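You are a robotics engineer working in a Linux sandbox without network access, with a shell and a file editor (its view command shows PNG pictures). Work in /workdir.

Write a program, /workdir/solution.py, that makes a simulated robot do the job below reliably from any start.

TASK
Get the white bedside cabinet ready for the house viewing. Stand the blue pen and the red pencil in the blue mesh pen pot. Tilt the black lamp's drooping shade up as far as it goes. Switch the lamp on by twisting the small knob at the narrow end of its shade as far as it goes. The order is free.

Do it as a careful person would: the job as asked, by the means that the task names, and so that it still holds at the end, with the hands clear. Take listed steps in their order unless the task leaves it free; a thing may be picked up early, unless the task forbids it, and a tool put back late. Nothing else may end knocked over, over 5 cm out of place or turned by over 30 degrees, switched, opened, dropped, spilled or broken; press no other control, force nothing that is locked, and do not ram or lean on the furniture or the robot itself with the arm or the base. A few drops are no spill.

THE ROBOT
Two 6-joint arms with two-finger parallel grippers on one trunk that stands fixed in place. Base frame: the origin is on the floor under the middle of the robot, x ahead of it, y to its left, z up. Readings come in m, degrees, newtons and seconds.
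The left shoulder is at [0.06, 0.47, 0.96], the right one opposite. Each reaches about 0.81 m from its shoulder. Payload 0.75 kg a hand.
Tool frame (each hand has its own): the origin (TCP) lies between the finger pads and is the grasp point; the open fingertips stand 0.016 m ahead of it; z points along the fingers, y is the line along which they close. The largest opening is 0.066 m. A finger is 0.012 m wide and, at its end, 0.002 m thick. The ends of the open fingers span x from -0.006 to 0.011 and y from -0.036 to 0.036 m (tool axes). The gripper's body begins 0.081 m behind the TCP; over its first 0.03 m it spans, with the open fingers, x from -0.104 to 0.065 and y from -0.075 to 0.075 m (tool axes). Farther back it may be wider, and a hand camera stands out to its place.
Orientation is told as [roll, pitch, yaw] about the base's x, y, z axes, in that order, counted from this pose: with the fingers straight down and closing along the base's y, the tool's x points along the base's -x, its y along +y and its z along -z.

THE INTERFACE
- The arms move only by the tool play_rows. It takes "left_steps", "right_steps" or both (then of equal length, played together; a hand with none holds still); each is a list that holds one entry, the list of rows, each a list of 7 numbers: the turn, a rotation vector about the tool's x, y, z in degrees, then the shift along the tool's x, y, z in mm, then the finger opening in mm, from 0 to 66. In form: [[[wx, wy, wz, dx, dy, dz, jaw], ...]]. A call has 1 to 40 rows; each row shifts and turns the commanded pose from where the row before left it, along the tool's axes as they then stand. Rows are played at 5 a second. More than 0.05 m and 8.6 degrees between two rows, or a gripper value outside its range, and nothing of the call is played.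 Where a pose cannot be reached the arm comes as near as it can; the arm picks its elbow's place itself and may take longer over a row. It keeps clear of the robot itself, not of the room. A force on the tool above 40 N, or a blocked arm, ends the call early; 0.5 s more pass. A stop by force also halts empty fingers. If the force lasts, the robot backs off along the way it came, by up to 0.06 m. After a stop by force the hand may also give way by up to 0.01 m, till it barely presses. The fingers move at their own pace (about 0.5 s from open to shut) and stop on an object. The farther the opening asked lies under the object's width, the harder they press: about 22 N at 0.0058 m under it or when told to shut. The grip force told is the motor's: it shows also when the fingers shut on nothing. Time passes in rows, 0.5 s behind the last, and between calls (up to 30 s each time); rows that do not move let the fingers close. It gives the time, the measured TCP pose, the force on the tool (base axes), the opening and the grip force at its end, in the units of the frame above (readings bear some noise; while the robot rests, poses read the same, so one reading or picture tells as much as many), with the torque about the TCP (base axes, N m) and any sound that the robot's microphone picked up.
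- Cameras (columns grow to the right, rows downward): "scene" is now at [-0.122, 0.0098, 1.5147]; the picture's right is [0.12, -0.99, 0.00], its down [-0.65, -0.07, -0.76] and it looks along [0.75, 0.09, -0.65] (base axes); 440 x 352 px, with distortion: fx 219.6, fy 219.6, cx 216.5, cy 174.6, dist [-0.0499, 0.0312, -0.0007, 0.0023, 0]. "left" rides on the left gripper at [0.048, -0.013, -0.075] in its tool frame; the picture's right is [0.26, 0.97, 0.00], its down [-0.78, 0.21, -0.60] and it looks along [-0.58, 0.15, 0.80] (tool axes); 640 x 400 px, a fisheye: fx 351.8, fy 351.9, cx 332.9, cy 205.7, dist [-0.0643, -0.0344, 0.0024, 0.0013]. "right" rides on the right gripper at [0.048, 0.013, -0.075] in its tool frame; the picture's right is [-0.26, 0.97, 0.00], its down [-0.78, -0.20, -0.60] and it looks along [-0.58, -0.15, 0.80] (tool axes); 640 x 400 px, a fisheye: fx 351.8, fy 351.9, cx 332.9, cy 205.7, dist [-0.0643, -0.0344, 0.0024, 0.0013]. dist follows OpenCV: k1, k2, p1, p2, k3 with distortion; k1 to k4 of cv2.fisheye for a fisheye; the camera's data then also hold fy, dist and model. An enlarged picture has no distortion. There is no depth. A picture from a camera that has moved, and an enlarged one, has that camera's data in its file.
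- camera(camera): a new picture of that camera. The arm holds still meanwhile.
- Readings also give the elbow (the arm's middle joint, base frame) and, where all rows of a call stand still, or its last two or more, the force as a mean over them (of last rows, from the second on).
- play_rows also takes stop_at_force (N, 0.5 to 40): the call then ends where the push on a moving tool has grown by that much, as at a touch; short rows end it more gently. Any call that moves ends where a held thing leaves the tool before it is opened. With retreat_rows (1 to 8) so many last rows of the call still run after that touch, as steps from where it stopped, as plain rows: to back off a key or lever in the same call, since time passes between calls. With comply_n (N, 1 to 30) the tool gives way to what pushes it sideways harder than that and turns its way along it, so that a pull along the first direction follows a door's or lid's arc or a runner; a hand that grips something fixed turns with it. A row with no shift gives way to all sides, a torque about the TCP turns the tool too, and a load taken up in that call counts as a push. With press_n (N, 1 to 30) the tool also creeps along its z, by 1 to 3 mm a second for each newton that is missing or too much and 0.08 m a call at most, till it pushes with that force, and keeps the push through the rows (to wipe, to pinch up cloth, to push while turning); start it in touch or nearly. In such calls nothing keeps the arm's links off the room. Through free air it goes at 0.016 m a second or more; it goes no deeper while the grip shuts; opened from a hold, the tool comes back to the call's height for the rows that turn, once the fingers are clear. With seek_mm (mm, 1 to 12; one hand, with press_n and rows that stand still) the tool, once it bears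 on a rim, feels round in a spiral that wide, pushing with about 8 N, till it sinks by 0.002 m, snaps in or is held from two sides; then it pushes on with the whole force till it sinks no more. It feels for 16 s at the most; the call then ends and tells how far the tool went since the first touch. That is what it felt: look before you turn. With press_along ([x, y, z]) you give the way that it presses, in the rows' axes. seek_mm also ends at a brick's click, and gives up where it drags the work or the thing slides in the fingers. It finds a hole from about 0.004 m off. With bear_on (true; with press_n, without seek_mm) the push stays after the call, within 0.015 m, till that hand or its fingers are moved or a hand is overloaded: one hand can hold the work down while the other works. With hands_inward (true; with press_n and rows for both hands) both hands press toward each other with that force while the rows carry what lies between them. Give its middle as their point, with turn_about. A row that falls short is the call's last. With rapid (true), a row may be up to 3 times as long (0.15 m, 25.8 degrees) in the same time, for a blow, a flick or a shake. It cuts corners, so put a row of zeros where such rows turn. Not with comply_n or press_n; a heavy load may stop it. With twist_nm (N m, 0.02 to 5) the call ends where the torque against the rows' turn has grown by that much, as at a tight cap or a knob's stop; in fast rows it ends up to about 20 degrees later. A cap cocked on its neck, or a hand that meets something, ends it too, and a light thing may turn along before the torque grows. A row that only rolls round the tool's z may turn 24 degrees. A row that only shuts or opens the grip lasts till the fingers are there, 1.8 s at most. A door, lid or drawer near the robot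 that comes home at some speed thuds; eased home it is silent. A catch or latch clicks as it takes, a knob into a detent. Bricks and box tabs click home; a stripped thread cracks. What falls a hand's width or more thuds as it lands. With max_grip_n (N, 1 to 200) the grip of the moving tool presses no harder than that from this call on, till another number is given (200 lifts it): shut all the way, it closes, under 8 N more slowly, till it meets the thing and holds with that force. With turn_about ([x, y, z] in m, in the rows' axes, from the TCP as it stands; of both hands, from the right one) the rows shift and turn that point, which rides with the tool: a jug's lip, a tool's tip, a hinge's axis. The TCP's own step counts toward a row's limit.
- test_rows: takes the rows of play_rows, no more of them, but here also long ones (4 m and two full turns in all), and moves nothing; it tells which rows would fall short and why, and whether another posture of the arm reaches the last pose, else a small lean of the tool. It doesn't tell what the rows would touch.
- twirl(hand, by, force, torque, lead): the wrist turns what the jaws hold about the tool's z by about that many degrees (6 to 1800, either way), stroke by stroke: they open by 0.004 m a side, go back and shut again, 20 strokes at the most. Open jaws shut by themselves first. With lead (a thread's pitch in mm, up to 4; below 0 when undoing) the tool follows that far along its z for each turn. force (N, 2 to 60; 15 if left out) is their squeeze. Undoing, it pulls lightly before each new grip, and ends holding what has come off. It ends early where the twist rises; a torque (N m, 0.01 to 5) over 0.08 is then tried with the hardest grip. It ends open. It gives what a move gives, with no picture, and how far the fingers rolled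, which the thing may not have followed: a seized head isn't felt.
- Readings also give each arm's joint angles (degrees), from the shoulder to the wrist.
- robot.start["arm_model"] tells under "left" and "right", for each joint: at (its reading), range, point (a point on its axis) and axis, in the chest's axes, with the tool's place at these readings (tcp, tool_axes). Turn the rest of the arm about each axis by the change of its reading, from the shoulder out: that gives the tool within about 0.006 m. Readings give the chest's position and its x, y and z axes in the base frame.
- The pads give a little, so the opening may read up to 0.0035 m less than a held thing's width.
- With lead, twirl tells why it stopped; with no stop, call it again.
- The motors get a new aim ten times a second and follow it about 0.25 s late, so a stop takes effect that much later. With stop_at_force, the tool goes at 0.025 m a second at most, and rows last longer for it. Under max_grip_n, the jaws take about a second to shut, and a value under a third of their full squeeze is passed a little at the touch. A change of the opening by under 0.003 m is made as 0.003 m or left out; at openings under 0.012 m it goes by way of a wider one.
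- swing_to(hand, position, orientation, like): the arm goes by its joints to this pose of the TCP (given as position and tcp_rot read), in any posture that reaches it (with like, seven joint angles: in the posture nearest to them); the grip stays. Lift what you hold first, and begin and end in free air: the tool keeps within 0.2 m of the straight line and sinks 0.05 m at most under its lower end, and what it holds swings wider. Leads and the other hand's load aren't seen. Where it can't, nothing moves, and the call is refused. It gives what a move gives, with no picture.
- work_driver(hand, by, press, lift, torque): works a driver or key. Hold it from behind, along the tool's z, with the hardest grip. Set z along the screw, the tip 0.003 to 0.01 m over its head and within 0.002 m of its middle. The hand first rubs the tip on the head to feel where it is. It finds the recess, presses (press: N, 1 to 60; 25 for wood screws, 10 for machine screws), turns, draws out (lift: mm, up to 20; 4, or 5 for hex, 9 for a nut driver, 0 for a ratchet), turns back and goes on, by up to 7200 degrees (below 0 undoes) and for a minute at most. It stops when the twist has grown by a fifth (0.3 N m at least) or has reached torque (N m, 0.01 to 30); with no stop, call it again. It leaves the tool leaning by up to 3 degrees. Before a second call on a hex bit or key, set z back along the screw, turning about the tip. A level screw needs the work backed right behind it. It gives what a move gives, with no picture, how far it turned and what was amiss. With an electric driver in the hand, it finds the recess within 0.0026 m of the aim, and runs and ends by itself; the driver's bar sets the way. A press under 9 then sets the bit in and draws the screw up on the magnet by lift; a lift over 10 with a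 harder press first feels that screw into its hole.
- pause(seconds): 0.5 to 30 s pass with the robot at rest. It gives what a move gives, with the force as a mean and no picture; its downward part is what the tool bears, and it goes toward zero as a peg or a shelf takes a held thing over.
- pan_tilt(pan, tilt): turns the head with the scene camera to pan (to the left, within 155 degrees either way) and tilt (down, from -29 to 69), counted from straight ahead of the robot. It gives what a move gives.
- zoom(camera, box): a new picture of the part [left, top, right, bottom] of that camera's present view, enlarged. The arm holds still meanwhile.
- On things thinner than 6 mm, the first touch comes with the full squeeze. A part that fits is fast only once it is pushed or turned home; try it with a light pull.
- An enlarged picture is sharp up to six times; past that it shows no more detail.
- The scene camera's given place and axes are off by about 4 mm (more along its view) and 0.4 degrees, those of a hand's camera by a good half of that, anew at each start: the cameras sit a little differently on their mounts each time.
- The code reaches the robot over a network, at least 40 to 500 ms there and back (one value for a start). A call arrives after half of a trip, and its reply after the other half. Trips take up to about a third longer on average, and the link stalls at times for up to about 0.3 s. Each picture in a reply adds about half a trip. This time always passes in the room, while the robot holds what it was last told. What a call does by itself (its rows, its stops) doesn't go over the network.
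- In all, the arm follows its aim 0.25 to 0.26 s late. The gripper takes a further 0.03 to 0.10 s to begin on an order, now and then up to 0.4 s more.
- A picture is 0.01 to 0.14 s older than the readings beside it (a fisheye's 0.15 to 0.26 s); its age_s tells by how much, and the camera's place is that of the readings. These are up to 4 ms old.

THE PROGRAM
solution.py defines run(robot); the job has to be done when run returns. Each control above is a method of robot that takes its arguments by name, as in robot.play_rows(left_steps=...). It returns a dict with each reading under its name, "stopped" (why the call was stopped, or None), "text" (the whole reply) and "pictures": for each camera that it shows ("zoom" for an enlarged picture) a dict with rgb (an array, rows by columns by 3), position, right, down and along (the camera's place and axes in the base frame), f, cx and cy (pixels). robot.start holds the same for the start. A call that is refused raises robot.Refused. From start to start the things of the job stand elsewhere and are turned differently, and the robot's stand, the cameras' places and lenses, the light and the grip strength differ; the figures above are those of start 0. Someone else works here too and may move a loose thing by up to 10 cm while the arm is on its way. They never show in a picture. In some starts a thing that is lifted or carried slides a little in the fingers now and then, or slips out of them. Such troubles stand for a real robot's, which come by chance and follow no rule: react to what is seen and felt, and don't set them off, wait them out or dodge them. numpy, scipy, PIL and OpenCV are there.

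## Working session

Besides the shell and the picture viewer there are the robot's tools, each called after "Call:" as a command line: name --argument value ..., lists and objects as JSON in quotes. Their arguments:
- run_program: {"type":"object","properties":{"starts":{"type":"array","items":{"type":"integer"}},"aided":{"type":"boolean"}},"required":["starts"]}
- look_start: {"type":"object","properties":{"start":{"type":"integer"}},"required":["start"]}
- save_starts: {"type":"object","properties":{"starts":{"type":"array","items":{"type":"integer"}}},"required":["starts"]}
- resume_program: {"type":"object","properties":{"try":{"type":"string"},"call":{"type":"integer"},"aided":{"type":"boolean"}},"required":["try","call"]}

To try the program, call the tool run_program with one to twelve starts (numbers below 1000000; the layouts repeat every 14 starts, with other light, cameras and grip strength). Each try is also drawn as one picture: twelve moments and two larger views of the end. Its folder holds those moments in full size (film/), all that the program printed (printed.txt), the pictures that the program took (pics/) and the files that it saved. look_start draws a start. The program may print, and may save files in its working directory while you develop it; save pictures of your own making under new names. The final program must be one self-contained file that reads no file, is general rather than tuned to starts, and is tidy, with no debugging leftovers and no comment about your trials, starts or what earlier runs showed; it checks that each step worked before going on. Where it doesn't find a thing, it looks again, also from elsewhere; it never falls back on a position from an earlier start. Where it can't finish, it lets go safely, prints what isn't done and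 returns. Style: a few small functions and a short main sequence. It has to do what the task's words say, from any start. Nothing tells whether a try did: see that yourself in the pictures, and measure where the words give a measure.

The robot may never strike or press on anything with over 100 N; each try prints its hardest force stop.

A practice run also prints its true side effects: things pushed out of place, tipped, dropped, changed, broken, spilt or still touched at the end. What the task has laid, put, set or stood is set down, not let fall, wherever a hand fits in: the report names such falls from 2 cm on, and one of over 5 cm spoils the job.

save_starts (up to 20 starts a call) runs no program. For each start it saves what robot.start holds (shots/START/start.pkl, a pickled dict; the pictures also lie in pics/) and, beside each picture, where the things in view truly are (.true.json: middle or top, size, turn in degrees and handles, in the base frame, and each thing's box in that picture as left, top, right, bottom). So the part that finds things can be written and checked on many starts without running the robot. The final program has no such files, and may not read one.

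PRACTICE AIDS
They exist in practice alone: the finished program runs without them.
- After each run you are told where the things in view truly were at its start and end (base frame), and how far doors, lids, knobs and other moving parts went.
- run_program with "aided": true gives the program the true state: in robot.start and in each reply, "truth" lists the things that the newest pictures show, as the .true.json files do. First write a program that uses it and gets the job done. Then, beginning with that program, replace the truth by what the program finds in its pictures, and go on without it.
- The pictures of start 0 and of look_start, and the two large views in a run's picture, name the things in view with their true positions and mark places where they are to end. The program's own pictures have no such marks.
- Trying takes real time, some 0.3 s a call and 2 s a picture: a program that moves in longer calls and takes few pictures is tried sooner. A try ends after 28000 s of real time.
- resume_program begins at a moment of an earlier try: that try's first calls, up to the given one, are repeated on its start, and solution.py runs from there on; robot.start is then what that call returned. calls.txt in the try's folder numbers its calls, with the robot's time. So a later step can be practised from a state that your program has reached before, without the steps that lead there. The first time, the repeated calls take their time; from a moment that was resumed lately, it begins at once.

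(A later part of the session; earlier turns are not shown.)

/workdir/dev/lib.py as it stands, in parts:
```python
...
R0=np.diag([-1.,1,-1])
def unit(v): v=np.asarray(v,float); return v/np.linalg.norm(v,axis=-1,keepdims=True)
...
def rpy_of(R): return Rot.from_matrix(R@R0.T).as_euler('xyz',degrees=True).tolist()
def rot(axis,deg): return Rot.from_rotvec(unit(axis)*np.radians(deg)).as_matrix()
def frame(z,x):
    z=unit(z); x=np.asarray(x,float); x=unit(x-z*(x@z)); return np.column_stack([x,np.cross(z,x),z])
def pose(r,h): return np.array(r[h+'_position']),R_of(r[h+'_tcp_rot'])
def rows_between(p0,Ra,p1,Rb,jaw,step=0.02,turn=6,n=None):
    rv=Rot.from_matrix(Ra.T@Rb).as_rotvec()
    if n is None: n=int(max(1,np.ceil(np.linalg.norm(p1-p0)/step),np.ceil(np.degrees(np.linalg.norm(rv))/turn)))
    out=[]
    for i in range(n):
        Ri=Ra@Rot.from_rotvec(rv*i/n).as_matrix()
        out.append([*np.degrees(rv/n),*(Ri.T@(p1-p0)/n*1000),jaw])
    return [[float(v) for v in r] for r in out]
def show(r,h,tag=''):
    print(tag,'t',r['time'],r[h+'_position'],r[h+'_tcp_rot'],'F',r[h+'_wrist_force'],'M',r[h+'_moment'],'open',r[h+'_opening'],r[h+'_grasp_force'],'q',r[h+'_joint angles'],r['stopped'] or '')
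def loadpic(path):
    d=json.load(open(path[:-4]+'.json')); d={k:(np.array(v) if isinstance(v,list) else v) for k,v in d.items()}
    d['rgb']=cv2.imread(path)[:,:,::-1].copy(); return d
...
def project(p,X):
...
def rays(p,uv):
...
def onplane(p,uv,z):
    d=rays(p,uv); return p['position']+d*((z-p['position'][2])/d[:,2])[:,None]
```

Call:
run_program --starts '[5]' --aided true

```text
start 5: the program ran to its end; ended at 57 s after 41 calls; force stops 0; side effects: none; picture: runs/004_start5/film.png
truly, at the start (base frame, m): pen middle [0.34, 0.121, 0.725], turned 119.0 degrees; pen pot middle [0.408, 0.267, 0.769], turned 179.0 degrees; pencil middle [0.557, 0.085, 0.724], turned 108.0 degrees; lamp shade middle [0.447, -0.001, 0.986], turned to -28.0 degrees (shut -30.0, open 35.0); lamp switch middle [0.454, -0.053, 1.063], turned to -0.0 degrees (shut 0.0, open 90.0); desk lamp middle [0.46, -0.095, 0.871], turned -82.0 degrees
truly, at the end (base frame, m): pen middle [0.34, 0.121, 0.725], turned 119.0 degrees; pen pot middle [0.408, 0.267, 0.769], turned 179.0 degrees; pencil middle [0.557, 0.085, 0.724], turned 108.0 degrees; lamp shade middle [0.447, -0.001, 0.986], turned to -28.0 degrees (shut -30.0, open 35.0); lamp switch middle [0.454, -0.053, 1.063], turned to -0.0 degrees (shut 0.0, open 90.0)
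truly, parts that move: lamp shade turns from -30 (shut) to 35 (open) degrees: -28 at the start, -28 to -28 on the way, -28 at the end; lamp switch turns from 0 (shut) to 90 (open) degrees: -0 at the start, -0 to -0 on the way, -0 at the end
y-2 t 27.8 [0.3787, 0.254, 0.9954] [0.8, 1.1, -0.1] F [-0.9, 1.6, -2.6] M [-0.09, -0.06, -0.04] open 0.066 0.0 q [34.1, 6.9, 0.0, 93.8, 0.0, 80.8, 34.0] 
y-2 t 29.0 [0.3778, 0.2522, 0.9957] [0.8, 1.1, 0.0] F [-6.1, 5.0, -4.3] M [0.0, 0.03, -0.04] open 0.066 0.1 q [34.4, 6.9, 0.0, 93.7, 0.0, 80.8, 34.3] 
down60 t 31.1 [0.3804, 0.2496, 0.9436] [0.1, 0.1, -0.1] F [2.3, -1.3, 7.0] M [0.18, 0.35, -0.01] open 0.066 0.1 q [34.5, 9.4, 0.0, 100.7, 0.0, 70.1, 34.3] 
 t 33.1 [0.3802, 0.2501, 0.9426] [0.2, 0.2, -0.1] F [1.8, -0.5, 6.9] M [0.19, 0.34, 0.01] open 0.066 0.1 q [34.5, 9.4, 0.0, 100.9, 0.0, 70.0, 34.3] 
up60 t 35.4 [0.3777, 0.2522, 0.9847] [1.6, 2.3, 0.0] F [-1.0, 1.2, -10.7] M [-0.22, -0.27, 0.04] open 0.066 0.2 q [34.4, 8.2, 0.0, 94.1, 0.0, 80.5, 34.3] 
 t 37.4 [0.3782, 0.2522, 0.9858] [1.5, 2.2, 0.0] F [1.2, -0.2, -8.1] M [-0.24, -0.25, 0.06] open 0.066 0.1 q [34.4, 8.2, 0.0, 94.0, 0.0, 80.6, 34.3] 
turn t 39.6 [0.3513, 0.2733, 0.9932] [-0.1, 2.0, -39.9] F [12.5, -9.9, 4.1] M [0.17, 0.28, 0.05] open 0.066 0.1 q [34.1, 1.2, 0.0, 101.5, -0.1, 79.4, -5.9] 
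turn t 41.2 [0.3785, 0.255, 0.9978] [0.1, 0.7, -24.7] F [-13.4, 8.5, -6.1] M [-0.16, -0.29, -0.03] open 0.066 0.0 q [34.0, 6.2, 0.0, 94.2, 0.0, 80.4, 9.3] 
down40 force t 42.9 [0.3788, 0.255, 0.9942] [0.1, 0.9, -24.4] F [-10.2, 7.0, -6.9] M [-0.13, -0.34, 0.03] open 0.066 0.0 q [34.0, 6.6, 0.0, 94.4, 0.0, 80.0, 9.6] stopped in row 3 (left hand): the force on the tool changed by as much as was asked; the commanded pose now lies on the row's line, as far along as the tool got
up40 force t 45.4 [0.3808, 0.2537, 1.0324] [0.3, 1.6, -23.9] F [-7.0, 5.0, -9.3] M [-0.28, -0.24, -0.02] open 0.066 0.1 q [34.0, 6.6, 0.0, 87.1, 0.0, 88.0, 10.0] 
down40 force t 47.1 [0.3814, 0.2527, 1.0291] [0.3, 1.3, -23.9] F [-8.3, 5.9, -8.8] M [-0.28, -0.26, -0.01] open 0.066 0.0 q [34.1, 6.5, 0.0, 87.8, 0.0, 87.0, 10.1] stopped in row 3 (left hand): the force on the tool changed by as much as was asked; the commanded pose now lies on the row's line, as far along as the tool got
shut t 48.8 [0.381, 0.2528, 1.0303] [0.2, 1.4, -23.9] F [-7.8, 5.1, -6.9] M [-0.12, -0.35, 0.01] open 0.0 17.3 q [34.1, 6.5, 0.0, 87.5, 0.1, 87.4, 10.1] 
30 t 51.8 [0.3808, 0.253, 1.0309] [0.2, 1.5, -23.9] F [-7.4, 6.0, -6.7] M [-0.31, -0.23, 0.04] open 0.0299 0.1 q [34.1, 6.5, 0.0, 87.4, 0.0, 87.6, 10.1] 
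 t 54.4 [0.3063, 0.4486, 1.1446] [0.1, 0.9, -0.4] F [12.5, -2.3, 8.8] M [0.05, -0.38, 0.09] open 0.0299 0.1 q [5.0, -18.5, 0.0, 92.8, -0.1, 106.6, 4.6]
```

```bash
cd /workdir; head -20 runs/004_start5/printed.txt; ls runs/004_start5/pics | grep png; cat > dev/mont.py <<'EOF'
import sys,cv2,numpy as np,glob
def mont(files,out='/workdir/tmp/a.png',cols=3,w=600,label=True):
    ims=[]
    for f in files:
        im=cv2.imread(f) if isinstance(f,str) else f
        s=w/im.shape[1]; im=cv2.resize(im,None,fx=s,fy=s,interpolation=cv2.INTER_AREA if s<1 else cv2.INTER_CUBIC)
        if label and isinstance(f,str): cv2.putText(im,'/'.join(f.split('/')[-3:]).replace('/pics/',' ')[:-4],(4,14),0,0.45,(0,255,255),1)
        ims.append(im)
    rows=[]
    for i in range(0,len(ims),cols):
        r=ims[i:i+cols]; H=max(x.shape[0] for x in r)
        r=np.hstack([np.pad(x,((0,H-x.shape[0]),(0,0),(0,0))) for x in r])
        rows.append(r)
    W=max(r.shape[1] for r in rows)
    cv2.imwrite(out,np.vstack([np.pad(r,((0,0),(0,W-r.shape[1]),(0,0))) for r in rows]))
if __name__=='__main__':
    mont(sys.argv[3:],cols=int(sys.argv[1]),w=int(sys.argv[2]))
EOF
python3 dev/mont.py 3 600 runs/004_start5/pics/00[1-9]*.png
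```

```text
 t 1.8 [0.3037, -0.3469, 1.1438] [-0.7, 1.4, 0.0] F [11.5, 7.1, 10.4] M [-0.17, 0.38, 0.03] open 0.066 0.0 q [26.8, -13.3, 0.0, 88.3, 0.1, 106.6, 26.7] 
 t 3.5 [0.3792, 0.2485, 0.9986] [0.1, 0.5, 0.0] F [3.5, -2.7, 6.2] M [0.13, 0.28, 0.05] open 0.066 0.0 q [34.6, 6.8, 0.0, 93.3, 0.3, 80.4, 34.6] 
zero t 4.7 [0.3794, 0.249, 0.9979] [0.2, 0.4, 0.0] F [0.5, -0.4, 5.6] M [0.14, 0.28, 0.04] open 0.066 0.1 q [34.6, 6.8, 0.0, 93.4, 0.1, 80.3, 34.6] 
zero t 6.0 [0.3794, 0.2492, 0.9976] [0.2, 0.4, 0.0] F [0.6, -0.9, 4.4] M [0.09, 0.34, 0.06] open 0.066 0.1 q [34.6, 6.8, 0.0, 93.4, 0.1, 80.3, 34.6] 
zero t 7.2 [0.3793, 0.2494, 0.9973] [0.3, 0.4, 0.0] F [-0.3, -0.2, 4.1] M [0.13, 0.31, 0.03] open 0.066 0.0 q [34.6, 6.8, 0.0, 93.4, 0.1, 80.3, 34.6] 
down2 t 8.4 [0.38, 0.2489, 0.997] [0.2, 0.3, 0.0] F [4.0, -2.3, 6.5] M [0.17, 0.35, 0.05] open 0.066 0.0 q [34.6, 6.9, 0.0, 93.5, 0.1, 80.0, 34.6] 
down2 t 9.6 [0.3797, 0.2492, 0.9952] [0.2, 0.3, 0.0] F [3.1, -1.9, 6.9] M [0.11, 0.36, 0.0] open 0.066 0.1 q [34.6, 6.9, 0.0, 93.8, 0.1, 79.7, 34.6] 
down2 t 10.8 [0.3793, 0.2494, 0.9935] [0.2, 0.3, 0.0] F [3.2, -2.0, 6.0] M [0.15, 0.35, 0.0] open 0.066 0.1 q [34.6, 6.9, 0.0, 94.1, 0.0, 79.4, 34.6] 
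down2 t 12.1 [0.3788, 0.2498, 0.9908] [0.2, 0.4, 0.0] F [3.6, -3.2, 7.4] M [0.13, 0.37, 0.04] open 0.066 0.1 q [34.6, 6.9, 0.0, 94.7, 0.0, 78.9, 34.6] 
up2 t 13.3 [0.3787, 0.25, 0.9905] [0.3, 0.4, 0.0] F [-5.1, 2.7, -1.0] M [-0.26, -0.3, 0.07] open 0.066 0.1 q [34.6, 6.9, 0.0, 94.7, 0.0, 78.8, 34.6] 
up2 t 14.5 [0.3777, 0.2504, 0.9902] [0.5, 0.7, 0.0] F [-8.8, 4.6, -4.4] M [-0.26, -0.25, 0.02] open 0.066 0.2 q [34.6, 6.9, 0.0, 94.7, 0.0, 79.2, 34.6] 
up2 t 15.8 [0.3773, 0.251, 0.9907] [0.6, 0.9, 0.0] F [-10.3, 8.1, -6.3] M [-0.29, -0.27, 0.05] open 0.066 0.0 q [34.6, 6.9, 0.0, 94.6, 0.0, 79.6, 34.6] 
up2 t 17.0 [0.3774, 0.2514, 0.9913] [0.7, 1.0, 0.0] F [-11.0, 6.4, -7.4] M [-0.25, -0.27, 0.08] open 0.066 0.1 q [34.6, 7.0, 0.0, 94.4, 0.0, 79.8, 34.6] 
up2 t 18.2 [0.3774, 0.2515, 0.9935] [0.7, 1.0, 0.0] F [-11.0, 6.7, -7.0] M [-0.28, -0.24, 0.04] open 0.066 0.0 q [34.6, 7.0, 0.0, 94.1, 0.0, 80.3, 34.6] 
up2 t 19.4 [0.3773, 0.2512, 0.9954] [0.8, 1.1, 0.0] F [-10.3, 6.1, -6.8] M [-0.25, -0.31, 0.06] open 0.066 0.0 q [34.6, 7.0, 0.0, 93.7, 0.0, 80.7, 34.6] 
y+2 t 20.6 [0.3781, 0.252, 0.9958] [0.8, 1.1, 0.0] F [-2.2, 0.1, -1.9] M [-0.05, 0.05, 0.04] open 0.066 0.0 q [34.4, 7.0, 0.0, 93.6, 0.0, 80.8, 34.3] 
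y+2 t 21.8 [0.3789, 0.2533, 0.9956] [0.8, 1.1, 0.0] F [5.3, -4.0, 1.9] M [0.05, 0.16, 0.09] open 0.066 0.0 q [34.2, 7.0, 0.0, 93.6, 0.0, 80.8, 34.1] 
y+2 t 23.0 [0.3794, 0.2544, 0.9956] [0.8, 1.1, 0.0] F [7.6, -5.9, 3.5] M [0.0, 0.1, 0.06] open 0.066 0.1 q [34.1, 7.0, 0.0, 93.7, 0.0, 80.8, 34.0] 
y+2 t 24.2 [0.3802, 0.2559, 0.9952] [0.8, 1.1, 0.0] F [9.9, -8.8, 4.2] M [0.01, 0.06, 0.05] open 0.066 0.0 q [33.8, 6.9, 0.0, 93.7, 0.0, 80.8, 33.7] 
y-2 t 25.4 [0.38, 0.2561, 0.9951] [0.8, 1.2, 0.0] F [7.0, -4.4, 1.5] M [-0.03, 0.06, 0.03] open 0.066 0.1 q [33.8, 6.9, 0.0, 93.7, 0.0, 80.8, 33.7] 
000_left.png
000_right.png
000_scene.png
042_left.png
043_scene.png
045_left.png
047_left.png
048_scene.png
049_zoom.png[ WARN:0@0.011] global loadsave.cpp:275 findDecoder imread_('runs/004_start5/pics/00[1-9]*.png'): can't open/read file: check file path/integrity
Traceback (most recent call last):
  File "/workdir/dev/mont.py", line 17, in <module>
    mont(sys.argv[3:],cols=int(sys.argv[1]),w=int(sys.argv[2]))
    ~~~~^^^^^^^^^^^^^^^^^^^^^^^^^^^^^^^^^^^^^^^^^^^^^^^^^^^^^^^
  File "/workdir/dev/mont.py", line 6, in mont
    s=w/im.shape[1]; im=cv2.resize(im,None,fx=s,fy=s,interpolation=cv2.INTER_AREA if s<1 else cv2.INTER_CUBIC)
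        ^^^^^^^^
AttributeError: 'NoneType' object has no attribute 'shape'
```

View /workdir/tmp/a.png

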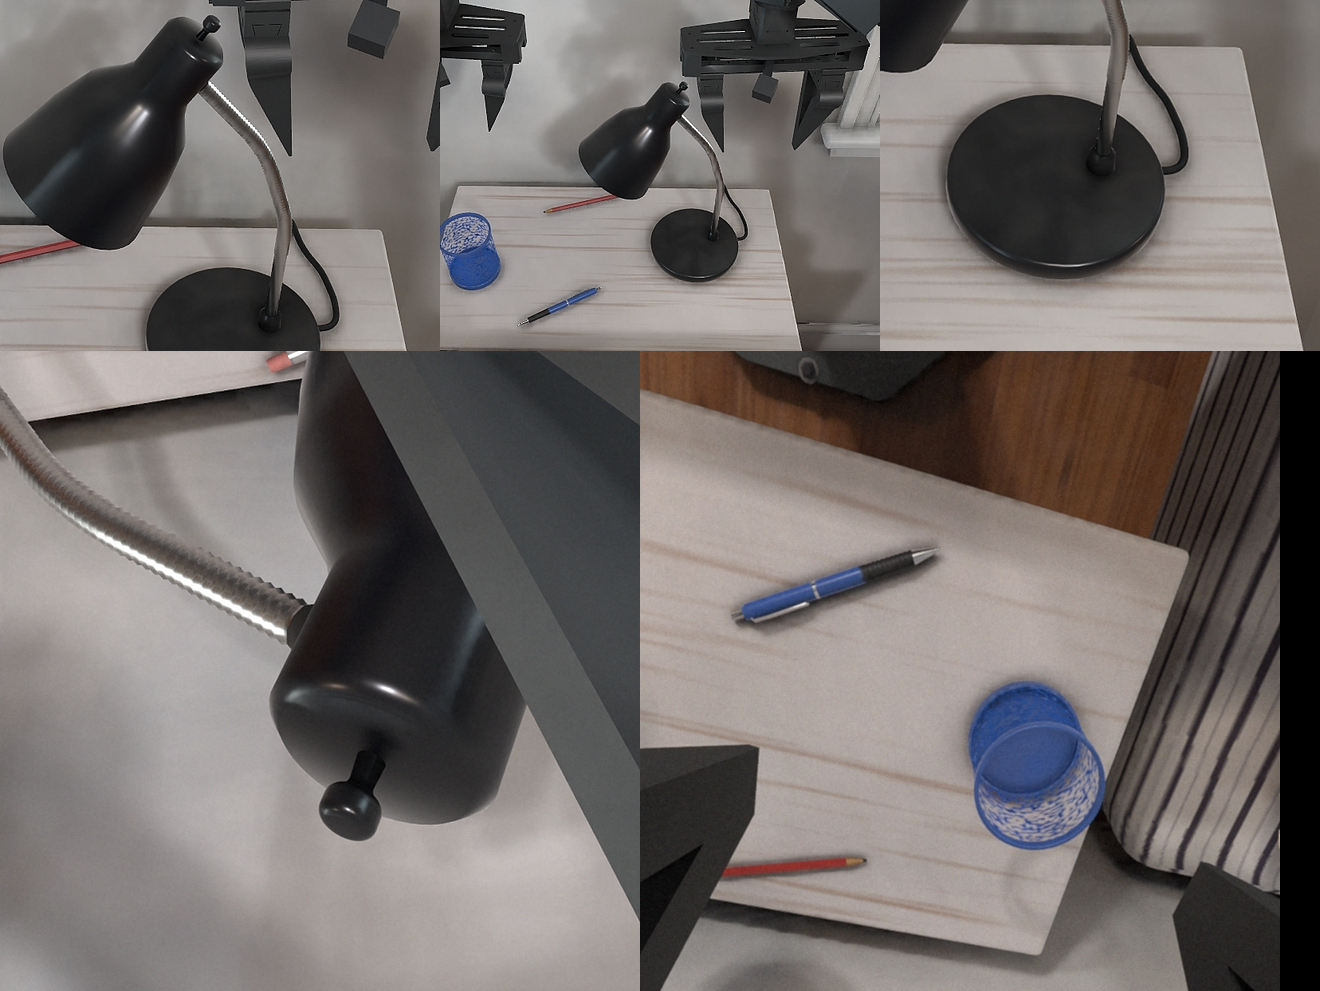

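```bash
cd /workdir; python3 dev/mont.py 3 560 runs/004_start5/pics/04*.png
```

```text
(no output)
```

View /workdir/tmp/a.png

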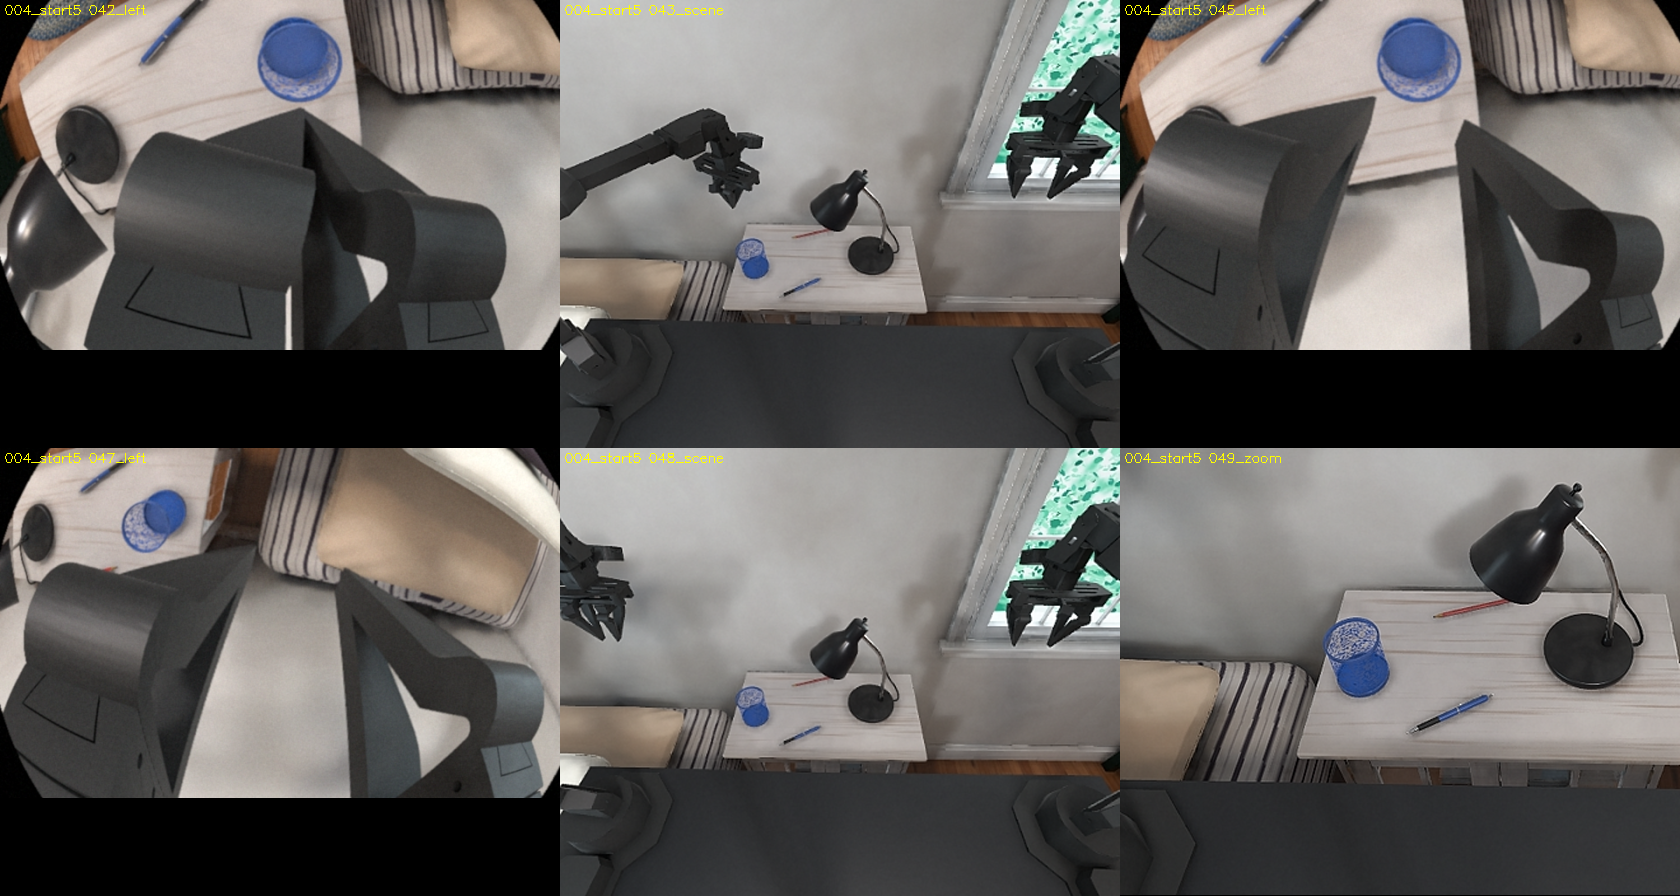

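```bash
cd /workdir; cat > dev/t1.py <<'EOF'
from lib import *
from mont import mont
def truth(s):
    T={}
    for c in ('scene','left','right'):
        for t in json.load(open(f'/workdir/shots/{s}/pics/000_{c}.true.json'))['things']: T[t['name']]=t
    return T
def draw(p,T,sc=1):
    im=cv2.resize(p['rgb'][:,:,::-1].copy(),None,fx=sc,fy=sc)
    def pl(X,c):
        cv2.polylines(im,[((project(p,X)+.5)*sc*16-8).astype(np.int32)],False,c,1,cv2.LINE_AA,4)
    for n in ('pen','pencil'):
        t=T[n]; d=np.array([np.cos(np.radians(t['yaw'])),np.sin(np.radians(t['yaw'])),0])*t['size'][0]/2
        pl(np.array(t['centre'])+np.linspace(-1,1,9)[:,None]*d,(0,255,0))
    a=np.linspace(0,6.284,40); c=np.column_stack([np.cos(a),np.sin(a),0*a])
    for z in (-.049,.049): pl(np.array(T['pen pot']['centre'])+c*.04+[0,0,z],(0,255,255))
    P=np.array(T['lamp shade']['pivot'])
    pl(P+[.006,-.045,0.72-P[2]+.015]+c*.074,(0,255,255))
    pl(P+[0,-.004,.048]+c*.005,(0,0,255))
    return im
if __name__=='__main__':
    ims=[]
    for s in (2,5,6,8):
        d=pickle.load(open(f'/workdir/shots/{s}/start.pkl','rb'))
        for c in ('left','right'): ims.append(draw(d['pictures'][c],truth(s)))
    ims.append(draw(loadpic('/workdir/runs/004_start5/pics/049_zoom.png'),truth(5),2))
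    mont(ims,cols=3,w=600)
EOF
cd dev; python3 t1.py
```

```text
(no output)
```

View /workdir/tmp/a.png

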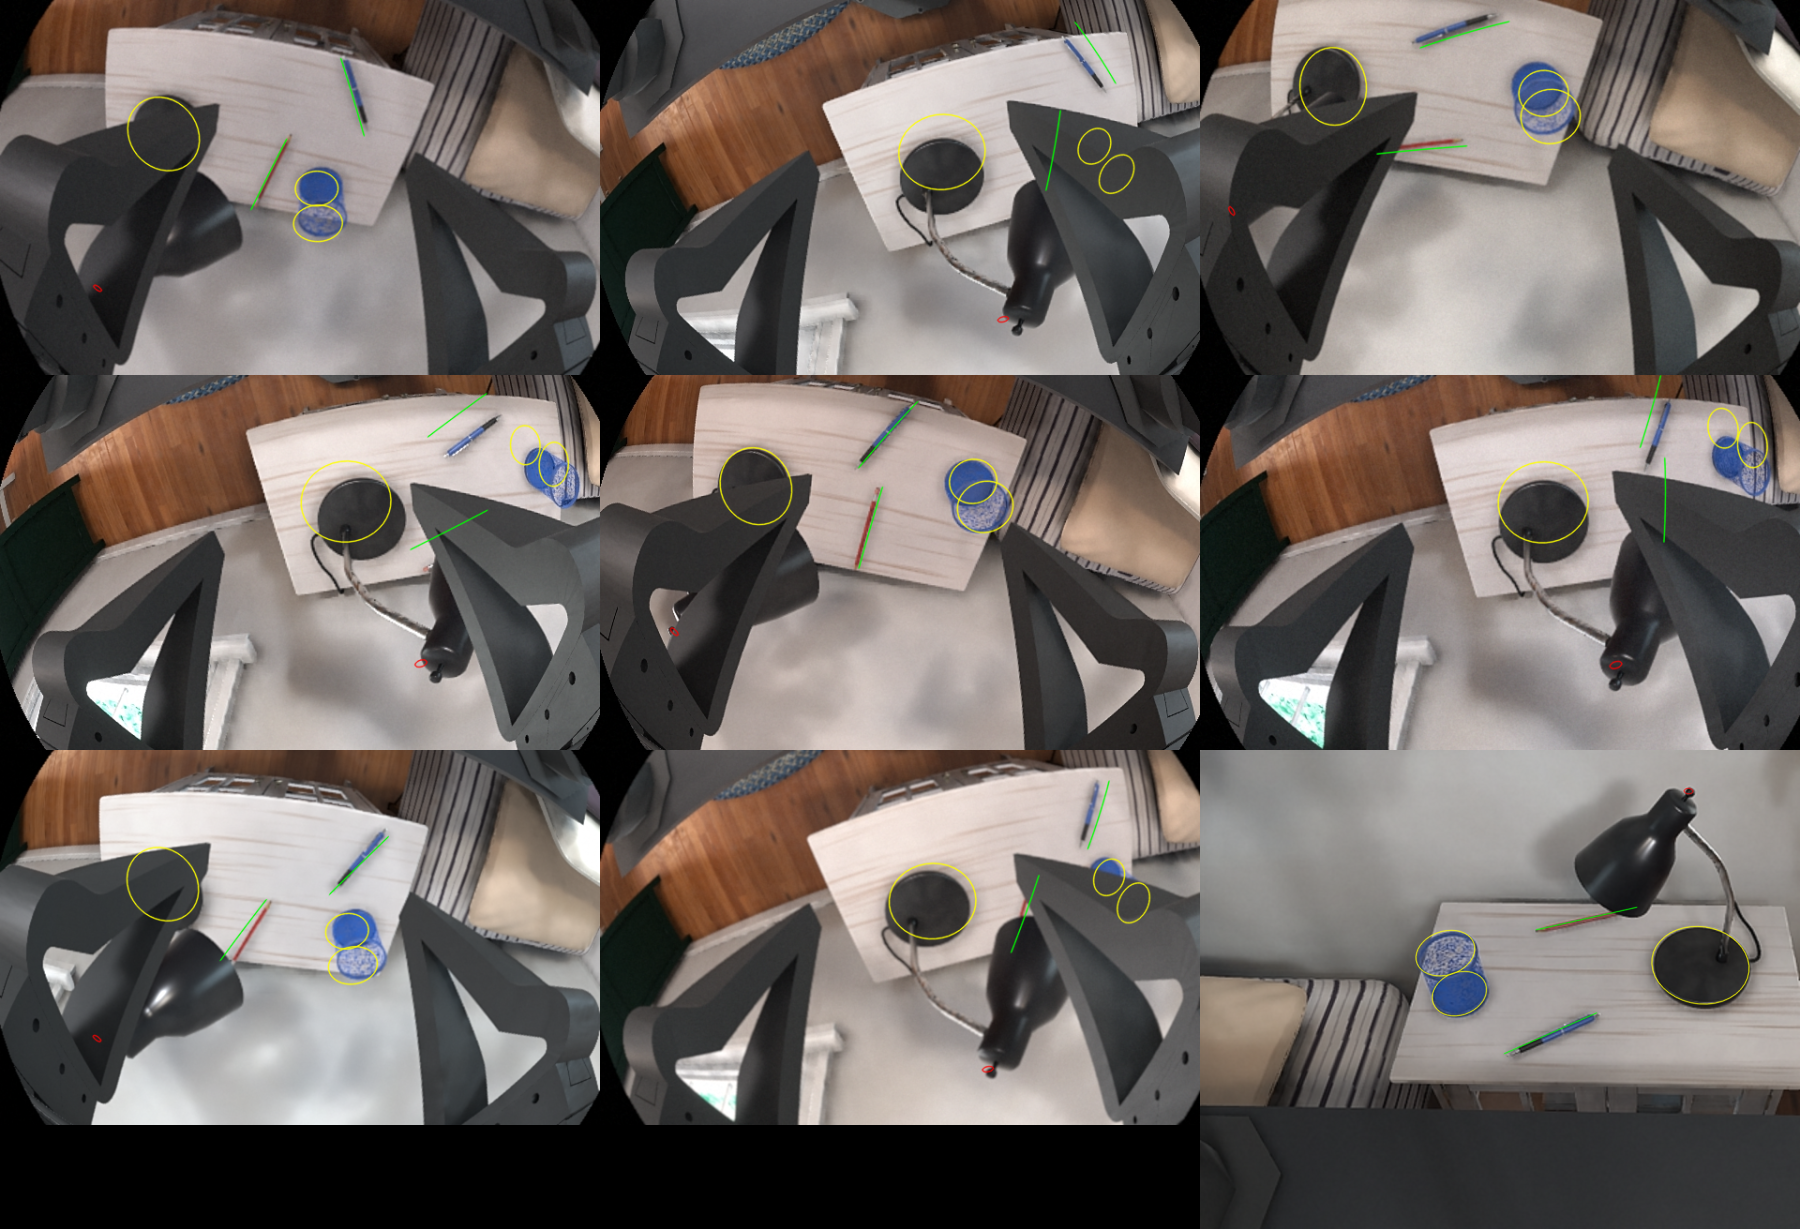

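```bash
cd /workdir/dev; cat > t2.py <<'EOF'
from lib import *
p=loadpic('/workdir/runs/004_start5/pics/049_zoom.png'); s=440/560
def P(u,v): return [(u-1120)*s,(v-448)*s]
print('table',onplane(p,[P(1344,590),P(1667,596),P(1297,757)],0.72))
p2=loadpic('/workdir/runs/004_start5/pics/048_scene.png')
print('table',onplane(p2,[[(927-560)*s,(760-448)*s]],0.72))
for z in (0.8,0.833,0.85): print('platform',z,onplane(p,[P(1150,781),P(1650,789)],z))
print('floor/wall',onplane(p2,[[(1000-560)*s,(761-448)*s]],0.0))
# bed: triangulate pillow corner between scene and left view
def tri(a,b):
    A=np.zeros((3,3));B=np.zeros(3)
    for p,uv in (a,b):
        d=rays(p,uv)[0];M=np.eye(3)-np.outer(d,d);A+=M;B+=M@p['position']
    return np.linalg.solve(A,B)
l=loadpic('/workdir/runs/004_start5/pics/047_left.png'); t=640/560
print('pillow corner',tri((p,P(1219,673)),(l,[320*t,(560-448)*t])))
print('mattress corner',tri((p,P(1300,670)),(l,[268*t,(565-448)*t])))
# profile
q=loadpic('/workdir/runs/003_start5/pics/001_zoom.png')
g=q['rgb'].mean(2); m=(g<70).astype(np.uint8)
m=cv2.morphologyEx(m,cv2.MORPH_OPEN,np.ones((3,3)))
n,lab=cv2.connectedComponents(m); m=(lab==lab[170,90]).astype(np.uint8)
c=max(cv2.findContours(m,cv2.RETR_EXTERNAL,cv2.CHAIN_APPROX_NONE)[0],key=len)[:,0]
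ax=np.array([.139*.565,-.99*.565,.825]); o=np.array([.4532,-.047,1.054])
d=rays(q,c)
side=unit(np.cross(ax,o-q['position']))
import matplotlib; matplotlib.use('Agg'); import matplotlib.pyplot as plt
# closest approach of each ray to the axis
n=unit(np.cross(ax,d)); r=((q['position']-o)*n).sum(1)
m2=np.cross(n,d); sx=((q['position']-o)*m2).sum(1)/(m2@ax)
plt.figure(figsize=(11,8)); plt.plot(sx,r,'.-'); plt.axis('equal'); plt.grid(); plt.xticks(np.arange(-.2,.04,.01),rotation=90); plt.yticks(np.arange(-.07,.07,.01)); plt.savefig('../tmp/a.png')
print(np.degrees(np.arccos(unit(o-q['position'])@ax)))
EOF
python3 t2.py
```

```text
table [[ 0.5903  0.3368  0.72  ]
 [ 0.5881 -0.2488  0.72  ]
 [ 0.2634  0.3306  0.72  ]]
table [[ 0.2682 -0.2462  0.72  ]]
platform 0.8 [[ 0.1875  0.4725  0.8   ]
 [ 0.1906 -0.1536  0.8   ]]
platform 0.833 [[ 0.1728  0.4505  0.833 ]
 [ 0.1757 -0.1463  0.833 ]]
platform 0.85 [[ 0.1653  0.4391  0.85  ]
 [ 0.1681 -0.1426  0.85  ]]
floor/wall [[ 0.6295 -0.867   0.    ]]
pillow corner [0.4936 0.5723 0.5967]
mattress corner [0.5755 0.4695 0.4977]Traceback (most recent call last):
  File "/workdir/dev/t2.py", line 27, in <module>
    import matplotlib; matplotlib.use('Agg'); import matplotlib.pyplot as plt
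    ^^^^^^^^^^^^^^^^^
ModuleNotFoundError: No module named 'matplotlib'
```

```bash
cd /workdir/dev; sed -i '/matplotlib/d;/^plt/d;/^print(.table/d;/^for z in/d;/^print(.floor/d;/^print(.pillow/d;/^print(.mattress/d' t2.py; cat >> t2.py <<'EOF'
im=np.full((600,900,3),255,np.uint8)
def xy(s,r): return int(720+s*4000),int(300-r*4000)
for s in np.arange(-.17,.041,.01):
    cv2.line(im,xy(s,-.07),xy(s,.07),(220,220,220)); cv2.putText(im,'%d'%round(s*1000),xy(s-.003,-.073),0,.35,(0,0,0))
for s in np.arange(-.07,.071,.01):
    cv2.line(im,xy(-.17,s),xy(.04,s),(220,220,220)); cv2.putText(im,'%d'%round(s*1000),xy(-.178,s),0,.35,(0,0,0))
for a,b in zip(sx,r): cv2.circle(im,xy(a,b),1,(0,0,255),-1)
cv2.imwrite('../tmp/a.png',im)
EOF
python3 t2.py
```

```text
114.012304630649
```

View /workdir/tmp/a.png

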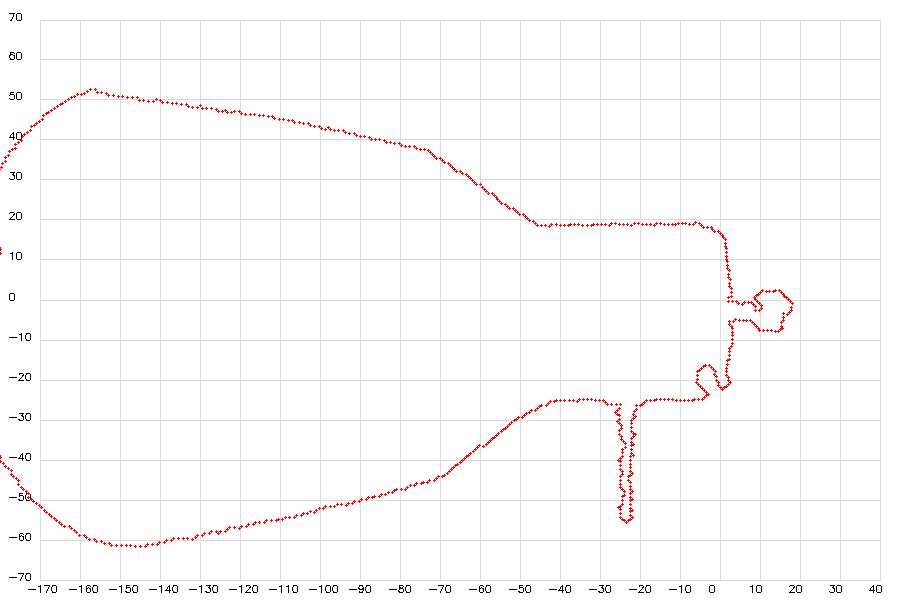

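```bash
cd /workdir; cat >> dev/lib.py <<'EOF'

SIDE={'left':-1,'right':1}
def Rz(a): return rot([0,0,1],a)
def Ry(a): return rot([0,1,0],a)
def ik(h,p,R):
    s=SIDE[h]; S=np.array([.06,-.47*s,.96]); w=p-.2*R[:,2]-S; D=np.linalg.norm(w)
    if D>.604: return []
    az=np.degrees(np.arctan2(w[1],w[0])); e=np.degrees(np.arctan2(np.hypot(w[0],w[1]),w[2]))
    a=e-np.degrees(np.arccos((.306**2+D*D-.09)/(2*.306*D))); f=e+np.degrees(np.arccos((.09+D*D-.306**2)/(2*.3*D)))
    A,B,C=Rot.from_matrix((Rz(az)@Ry(f)).T@R).as_euler('ZYZ',degrees=True)
    wrap=lambda x:(x+180)%360-180
    return [np.array([s*az,a-11.3,0,f-a+11.3,s*wrap(x),y,s*wrap(z)]) for x,y,z in ((A,B,C),(A+180,-B,C+180))]
class Arm:
    def __init__(s,robot,h): s.robot,s.h=robot,h; s.take(robot.start)
    def take(s,r,tag=None):
        s.r=r; s.p,s.R=pose(r,s.h); s.open=r[s.h+'_opening']
        if not hasattr(s,'jaw'): s.jaw=min(66,s.open*1000)
        if tag is not None: show(r,s.h,tag)
        return r
    def play(s,rows,tag='',**k):
        for i in range(0,len(rows),40):
            r=s.take(s.robot.play_rows(**{s.h+'_steps':[rows[i:i+40]]},**k),tag)
            if r['stopped']: break
        return r
    def go(s,p,R=None,tag='go',step=.015,turn=6,n=1,**k):
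        R=s.R if R is None else R
        for i in range(n):
            r=s.play(rows_between(s.p,s.R,np.array(p,float),R,s.jaw,step,turn),tag,**k)
            if np.linalg.norm(s.p-p)<.0012: break
        return r
    def path(s,poses,tag='path',step=.015,turn=6,**k):
        rows=[];a=(s.p,s.R)
        for b in poses: rows+=rows_between(*a,*b,s.jaw,step,turn); a=b
        return s.play(rows,tag,**k)
    def swing(s,p,R,br=0,tag='swing'):
        q=ik(s.h,np.array(p,float),R); print('  ik',q[br] if q else None)
        return s.take(s.robot.swing_to(hand=s.h,position=[float(v) for v in p],orientation=rpy_of(R),like=q[br].tolist()),tag)
    def grip(s,j,**k): s.jaw=j; return s.play([[0,0,0,0,0,0,j]],'grip',**k)
    def cam(s): return s.robot.camera(camera=s.h)['pictures'][s.h]
def lampframe(x,y,yaw,tilt):
    ex=np.array([np.cos(np.radians(yaw)),np.sin(np.radians(yaw)),0]); ez=np.array([0,0,1.]); t=np.radians(tilt+62.4)
    piv=np.array([x,y,1.017])-.0452*ex; a=np.sin(t)*ex+np.cos(t)*ez; n=-np.cos(t)*ex+np.sin(t)*ez
    return piv,piv+.0285*a+.0238*n,a,n,np.cross(ez,ex)
def zoomat(robot,p,X,half):
    u,v=project(p,X)[0]; k=half*p['f']/np.linalg.norm(X-p['position'])
    return robot.zoom(camera='scene',box=[int(u-k*1.25),int(v-k),int(u+k*1.25),int(v+k)])
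def tr(r,*names):
    for t in r.get('truth',[]):
        if t['name'] in names: print('   T',t['name'],t['centre'],t.get('now'),t.get('yaw'),t.get('tilt'))
    return {t['name']:t for t in r.get('truth',[])}
EOF
cat > solution.py <<'EOF'
import sys; sys.path.insert(0,'/workdir/dev')
from lib import *
def run(robot):
    L,A=Arm(robot,'left'),Arm(robot,'right'); sc=robot.start['pictures']['scene']
    L.swing([0.3,0.45,1.15],R0)
    A.swing([0.28,-0.35,1.15],R0)
    def look():
        r=zoomat(robot,sc,np.array([.45,-.02,.93]),.19); return tr(r,'lamp shade','lamp switch','desk lamp')
    look()
    lamp=(.46,-.095,-82)
    A.grip(0)
    def under(t,gap):
        piv,cap,a,n,h=lampframe(*lamp,t)
        return cap-.12*a-(.051+gap)*n+.002*h
    h=lampframe(*lamp,0)[4]
    R=frame(Rz(10)@h,[0,0,-1])
    A.swing([0.33,-0.25,1.0],R)
    A.go(under(-28,.035)-.09*R[:,2],R); A.cam(); look()
    A.go(under(-28,.035),R,n=2); A.cam(); look()
    for t0,t1 in ((-28,-20),(-20,0),(0,20),(20,30),(30,35),(35,39)):
        A.path([(under(t,.008),R) for t in np.linspace(t0,t1,6)],step=.006); look()
    A.go(under(35,.035),R,step=.005); look()
    A.go(under(35,.035)-.10*R[:,2],R); look()
EOF
```

```text
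(no output)
```

Call:
run_program --starts '[5]' --aided true

```text
start 5: the program ran to its end; ended at 48 s after 28 calls; force stops 0; side effects: lamp was pushed out of place; picture: runs/005_start5/film.png
truly, at the start (base frame, m): pen middle [0.34, 0.121, 0.725], turned 119.0 degrees; pen pot middle [0.408, 0.267, 0.769], turned 179.0 degrees; pencil middle [0.557, 0.085, 0.724], turned 108.0 degrees; lamp shade middle [0.447, -0.001, 0.986], turned to -28.0 degrees (shut -30.0, open 35.0); lamp switch middle [0.454, -0.053, 1.063], turned to -0.0 degrees (shut 0.0, open 90.0); desk lamp middle [0.46, -0.095, 0.871], turned -82.0 degrees
truly, at the end (base frame, m): pen middle [0.34, 0.121, 0.725], turned 119.0 degrees; pen pot middle [0.408, 0.267, 0.769], turned 179.0 degrees; pencil middle [0.557, 0.085, 0.724], turned 108.0 degrees; lamp shade middle [0.471, 0.086, 0.986], turned to -27.7 degrees (shut -30.0, open 35.0); lamp switch middle [0.47, 0.033, 1.063], turned to 0.0 degrees (shut 0.0, open 90.0); desk lamp middle [0.469, -0.009, 0.871], turned -91.0 degrees
truly, parts that move: lamp shade turns from -30 (shut) to 35 (open) degrees: -28 at the start, -28 to -27.7 on the way, -27.7 at the end; lamp switch turns from 0 (shut) to 90 (open) degrees: -0 at the start, -0 to -0 on the way, 0 at the end
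.3, 4.2] M [0.11, -0.48, -0.03] open 0.0 17.3 q [62.6, 40.9, 0.0, 97.0, -126.3, 61.8, 147.1] 
   T lamp shade [0.449, 0.002, 0.986] -28.0 None None
   T lamp switch [0.454, -0.05, 1.063] 0.0 None None
   T desk lamp [0.457, -0.092, 0.871] None -85.0 0
path t 27.3 [0.4482, 0.0112, 0.9397] [-53.6, -89.7, 71.0] F [-6.9, -19.0, 2.6] M [0.12, -0.48, -0.06] open 0.0 17.7 q [64.9, 41.9, 0.0, 90.7, -121.7, 60.0, 141.0] 
   T lamp shade [0.451, 0.037, 0.982] -27.8 None None
   T lamp switch [0.456, -0.007, 1.064] 0.0 None None
   T desk lamp [0.458, -0.069, 0.878] None -85.0 6
path t 31.2 [0.4426, 0.0371, 0.9608] [-47.0, -89.1, 65.3] F [-4.4, -14.9, -2.9] M [0.07, -0.43, -0.13] open 0.0 17.4 q [66.5, 42.0, 0.0, 85.0, -117.6, 57.4, 134.1] 
   T lamp shade [0.454, 0.064, 0.976] -27.8 None None
   T lamp switch [0.459, 0.028, 1.061] 0.0 None None
   T desk lamp [0.459, -0.052, 0.883] None -86.0 12
path t 34.5 [0.4427, 0.0426, 0.9685] [-48.8, -88.3, 67.0] F [0.7, -1.9, -10.1] M [0.12, -0.23, -0.31] open 0.0 16.9 q [66.8, 41.7, 0.0, 83.3, -115.7, 56.4, 131.0] 
   T lamp shade [0.454, 0.068, 0.975] -27.7 None None
   T lamp switch [0.46, 0.033, 1.061] 0.0 None None
   T desk lamp [0.459, -0.049, 0.883] None -86.0 13
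path t 37.8 [0.4402, 0.0445, 0.9847] [-27.6, -89.0, 45.5] F [-0.8, -3.5, -13.7] M [0.11, -0.42, -0.24] open 0.0 17.5 q [67.2, 40.2, 0.0, 82.6, -114.2, 56.1, 129.5] 
   T lamp shade [0.467, 0.066, 0.986] -27.7 None None
   T lamp switch [0.466, 0.014, 1.063] 0.0 None None
   T desk lamp [0.465, -0.029, 0.872] None -91.0 0
path t 40.9 [0.4399, 0.0478, 0.9903] [2.0, -89.3, 16.3] F [-2.9, -4.8, -18.4] M [0.2, -0.42, -0.32] open 0.0 17.3 q [67.3, 40.1, 0.0, 81.8, -114.0, 55.7, 129.1] 
   T lamp shade [0.471, 0.069, 0.987] -27.7 None None
   T lamp switch [0.469, 0.016, 1.063] 0.0 None None
   T desk lamp [0.467, -0.025, 0.872] None -92.0 0
go t 43.6 [0.4411, 0.0482, 0.9964] [112.7, -87.6, -94.4] F [-6.6, -15.6, -3.1] M [0.04, 0.51, 0.2] open 0.0 17.1 q [67.2, 40.1, 0.0, 81.6, -115.5, 56.6, 132.0] 
   T lamp shade [0.472, 0.07, 0.995] -27.7 None None
   T lamp switch [0.469, 0.013, 1.069] 0.0 None None
   T desk lamp [0.469, -0.018, 0.875] None -92.0 3
go t 46.7 [0.3507, 0.0218, 0.966] [-152.7, -87.9, 171.2] F [5.2, 16.8, -9.2] M [-0.17, 0.22, 0.39] open 0.0 17.2 q [76.7, 36.0, 0.0, 98.0, -114.6, 69.1, 138.1] 
   T lamp shade [0.471, 0.086, 0.986] -27.7 None None
   T lamp switch [0.47, 0.033, 1.063] 0.0 None None
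   T desk lamp [0.469, -0.009, 0.871] None -91.0 0
```

```bash
cd /workdir; head -28 runs/005_start5/printed.txt; python3 dev/mont.py 5 360 $(ls runs/005_start5/pics/*.png | tail -n +4)
```

```text
  ik [  4.7636 -19.9696   0.      93.0126  -0.     106.957    4.7636]
swing t 1.9 [0.3044, 0.4479, 1.145] [0.2, 1.6, 0.0] F [12.6, -2.3, 11.1] M [-0.05, 0.4, 0.02] open 0.066 0.1 q [5.2, -18.3, 0.0, 92.6, 0.0, 107.4, 5.1] 
  ik [ 28.6105 -18.1969   0.      91.4957   0.     106.7012  28.6105]
swing t 3.9 [0.2836, -0.3468, 1.1446] [-0.7, 1.2, -0.1] F [11.0, 6.6, 10.0] M [-0.13, 0.37, -0.04] open 0.066 0.1 q [28.8, -16.6, 0.0, 91.2, 0.0, 106.9, 28.9] 
   T lamp shade [0.447, -0.001, 0.986] -28.0 None None
   T lamp switch [0.454, -0.053, 1.063] -0.0 None None
grip t 6.3 [0.284, -0.3479, 1.144] [-0.7, 1.1, -0.2] F [10.7, 7.6, 10.6] M [-0.31, 0.35, -0.04] open 0.0 17.2 q [28.7, -16.8, 0.0, 91.5, 0.0, 106.7, 28.8] 
  ik [  63.2353   -4.7832    0.      156.4348 -131.117    70.4654  159.0395]
solution.py:17: UserWarning: Gimbal lock detected. Setting third angle to zero since it is not possible to uniquely determine all angles.
  A.swing([0.33,-0.25,1.0],R)
swing t 10.0 [0.3309, -0.2506, 0.9999] [-3.9, -89.8, 21.6] F [1.1, 3.7, 2.1] M [0.1, -0.35, -0.26] open 0.0 16.9 q [63.1, -4.8, 0.0, 156.2, -130.8, 70.1, 158.7] 
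go t 13.8 [0.369, -0.0807, 0.9009] [-37.0, -89.2, 55.0] F [-4.0, -11.6, 5.9] M [0.14, -0.39, -0.05] open 0.0 17.0 q [70.0, 34.4, 0.0, 119.9, -124.9, 74.0, 158.7] 
   T lamp shade [0.447, -0.001, 0.986] -28.0 None None
   T lamp switch [0.454, -0.053, 1.063] -0.0 None None
   T desk lamp [0.46, -0.095, 0.871] None -82.0 0
go t 17.7 [0.4534, -0.0496, 0.9069] [64.9, -89.8, -46.8] F [-8.0, -10.9, 5.9] M [0.15, -0.26, -0.26] open 0.0 16.9 q [60.4, 39.9, 0.0, 104.7, -131.9, 64.5, 154.6] 
go t 18.9 [0.4554, -0.049, 0.9048] [-9.2, -89.9, 27.4] F [-7.9, -11.4, 8.7] M [-0.04, 0.27, -0.04] open 0.0 17.4 q [60.2, 40.4, 0.0, 104.2, -132.1, 64.4, 154.5] 
   T lamp shade [0.447, -0.001, 0.986] -28.0 None None
   T lamp switch [0.454, -0.053, 1.063] -0.0 None None
   T desk lamp [0.46, -0.095, 0.871] None -82.0 0
path t 23.4 [0.454, -0.0176, 0.9242] [-60.9, -89.8, 78.3] F [-8.0, -18.3, 4.2] M [0.11, -0.48, -0.03] open 0.0 17.3 q [62.6, 40.9, 0.0, 97.0, -126.3, 61.8, 147.1] 
   T lamp shade [0.449, 0.002, 0.986] -28.0 None None
   T lamp switch [0.454, -0.05, 1.063] 0.0 None None
   T desk lamp [0.457, -0.092, 0.871] None -85.0 0
path t 27.3 [0.4482, 0.0112, 0.9397] [-53.6, -89.7, 71.0] F [-6.9, -19.0, 2.6] M [0.12, -0.48, -0.06] open 0.0 17.7 q [64.9, 41.9, 0.0, 90.7, -121.7, 60.0, 141.0] 
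   T lamp shade [0.451, 0.037, 0.982] -27.8 None None
   T lamp switch [0.456, -0.007, 1.064] 0.0 None None
   T desk lamp [0.458, -0.069, 0.878] None -85.0 6
```

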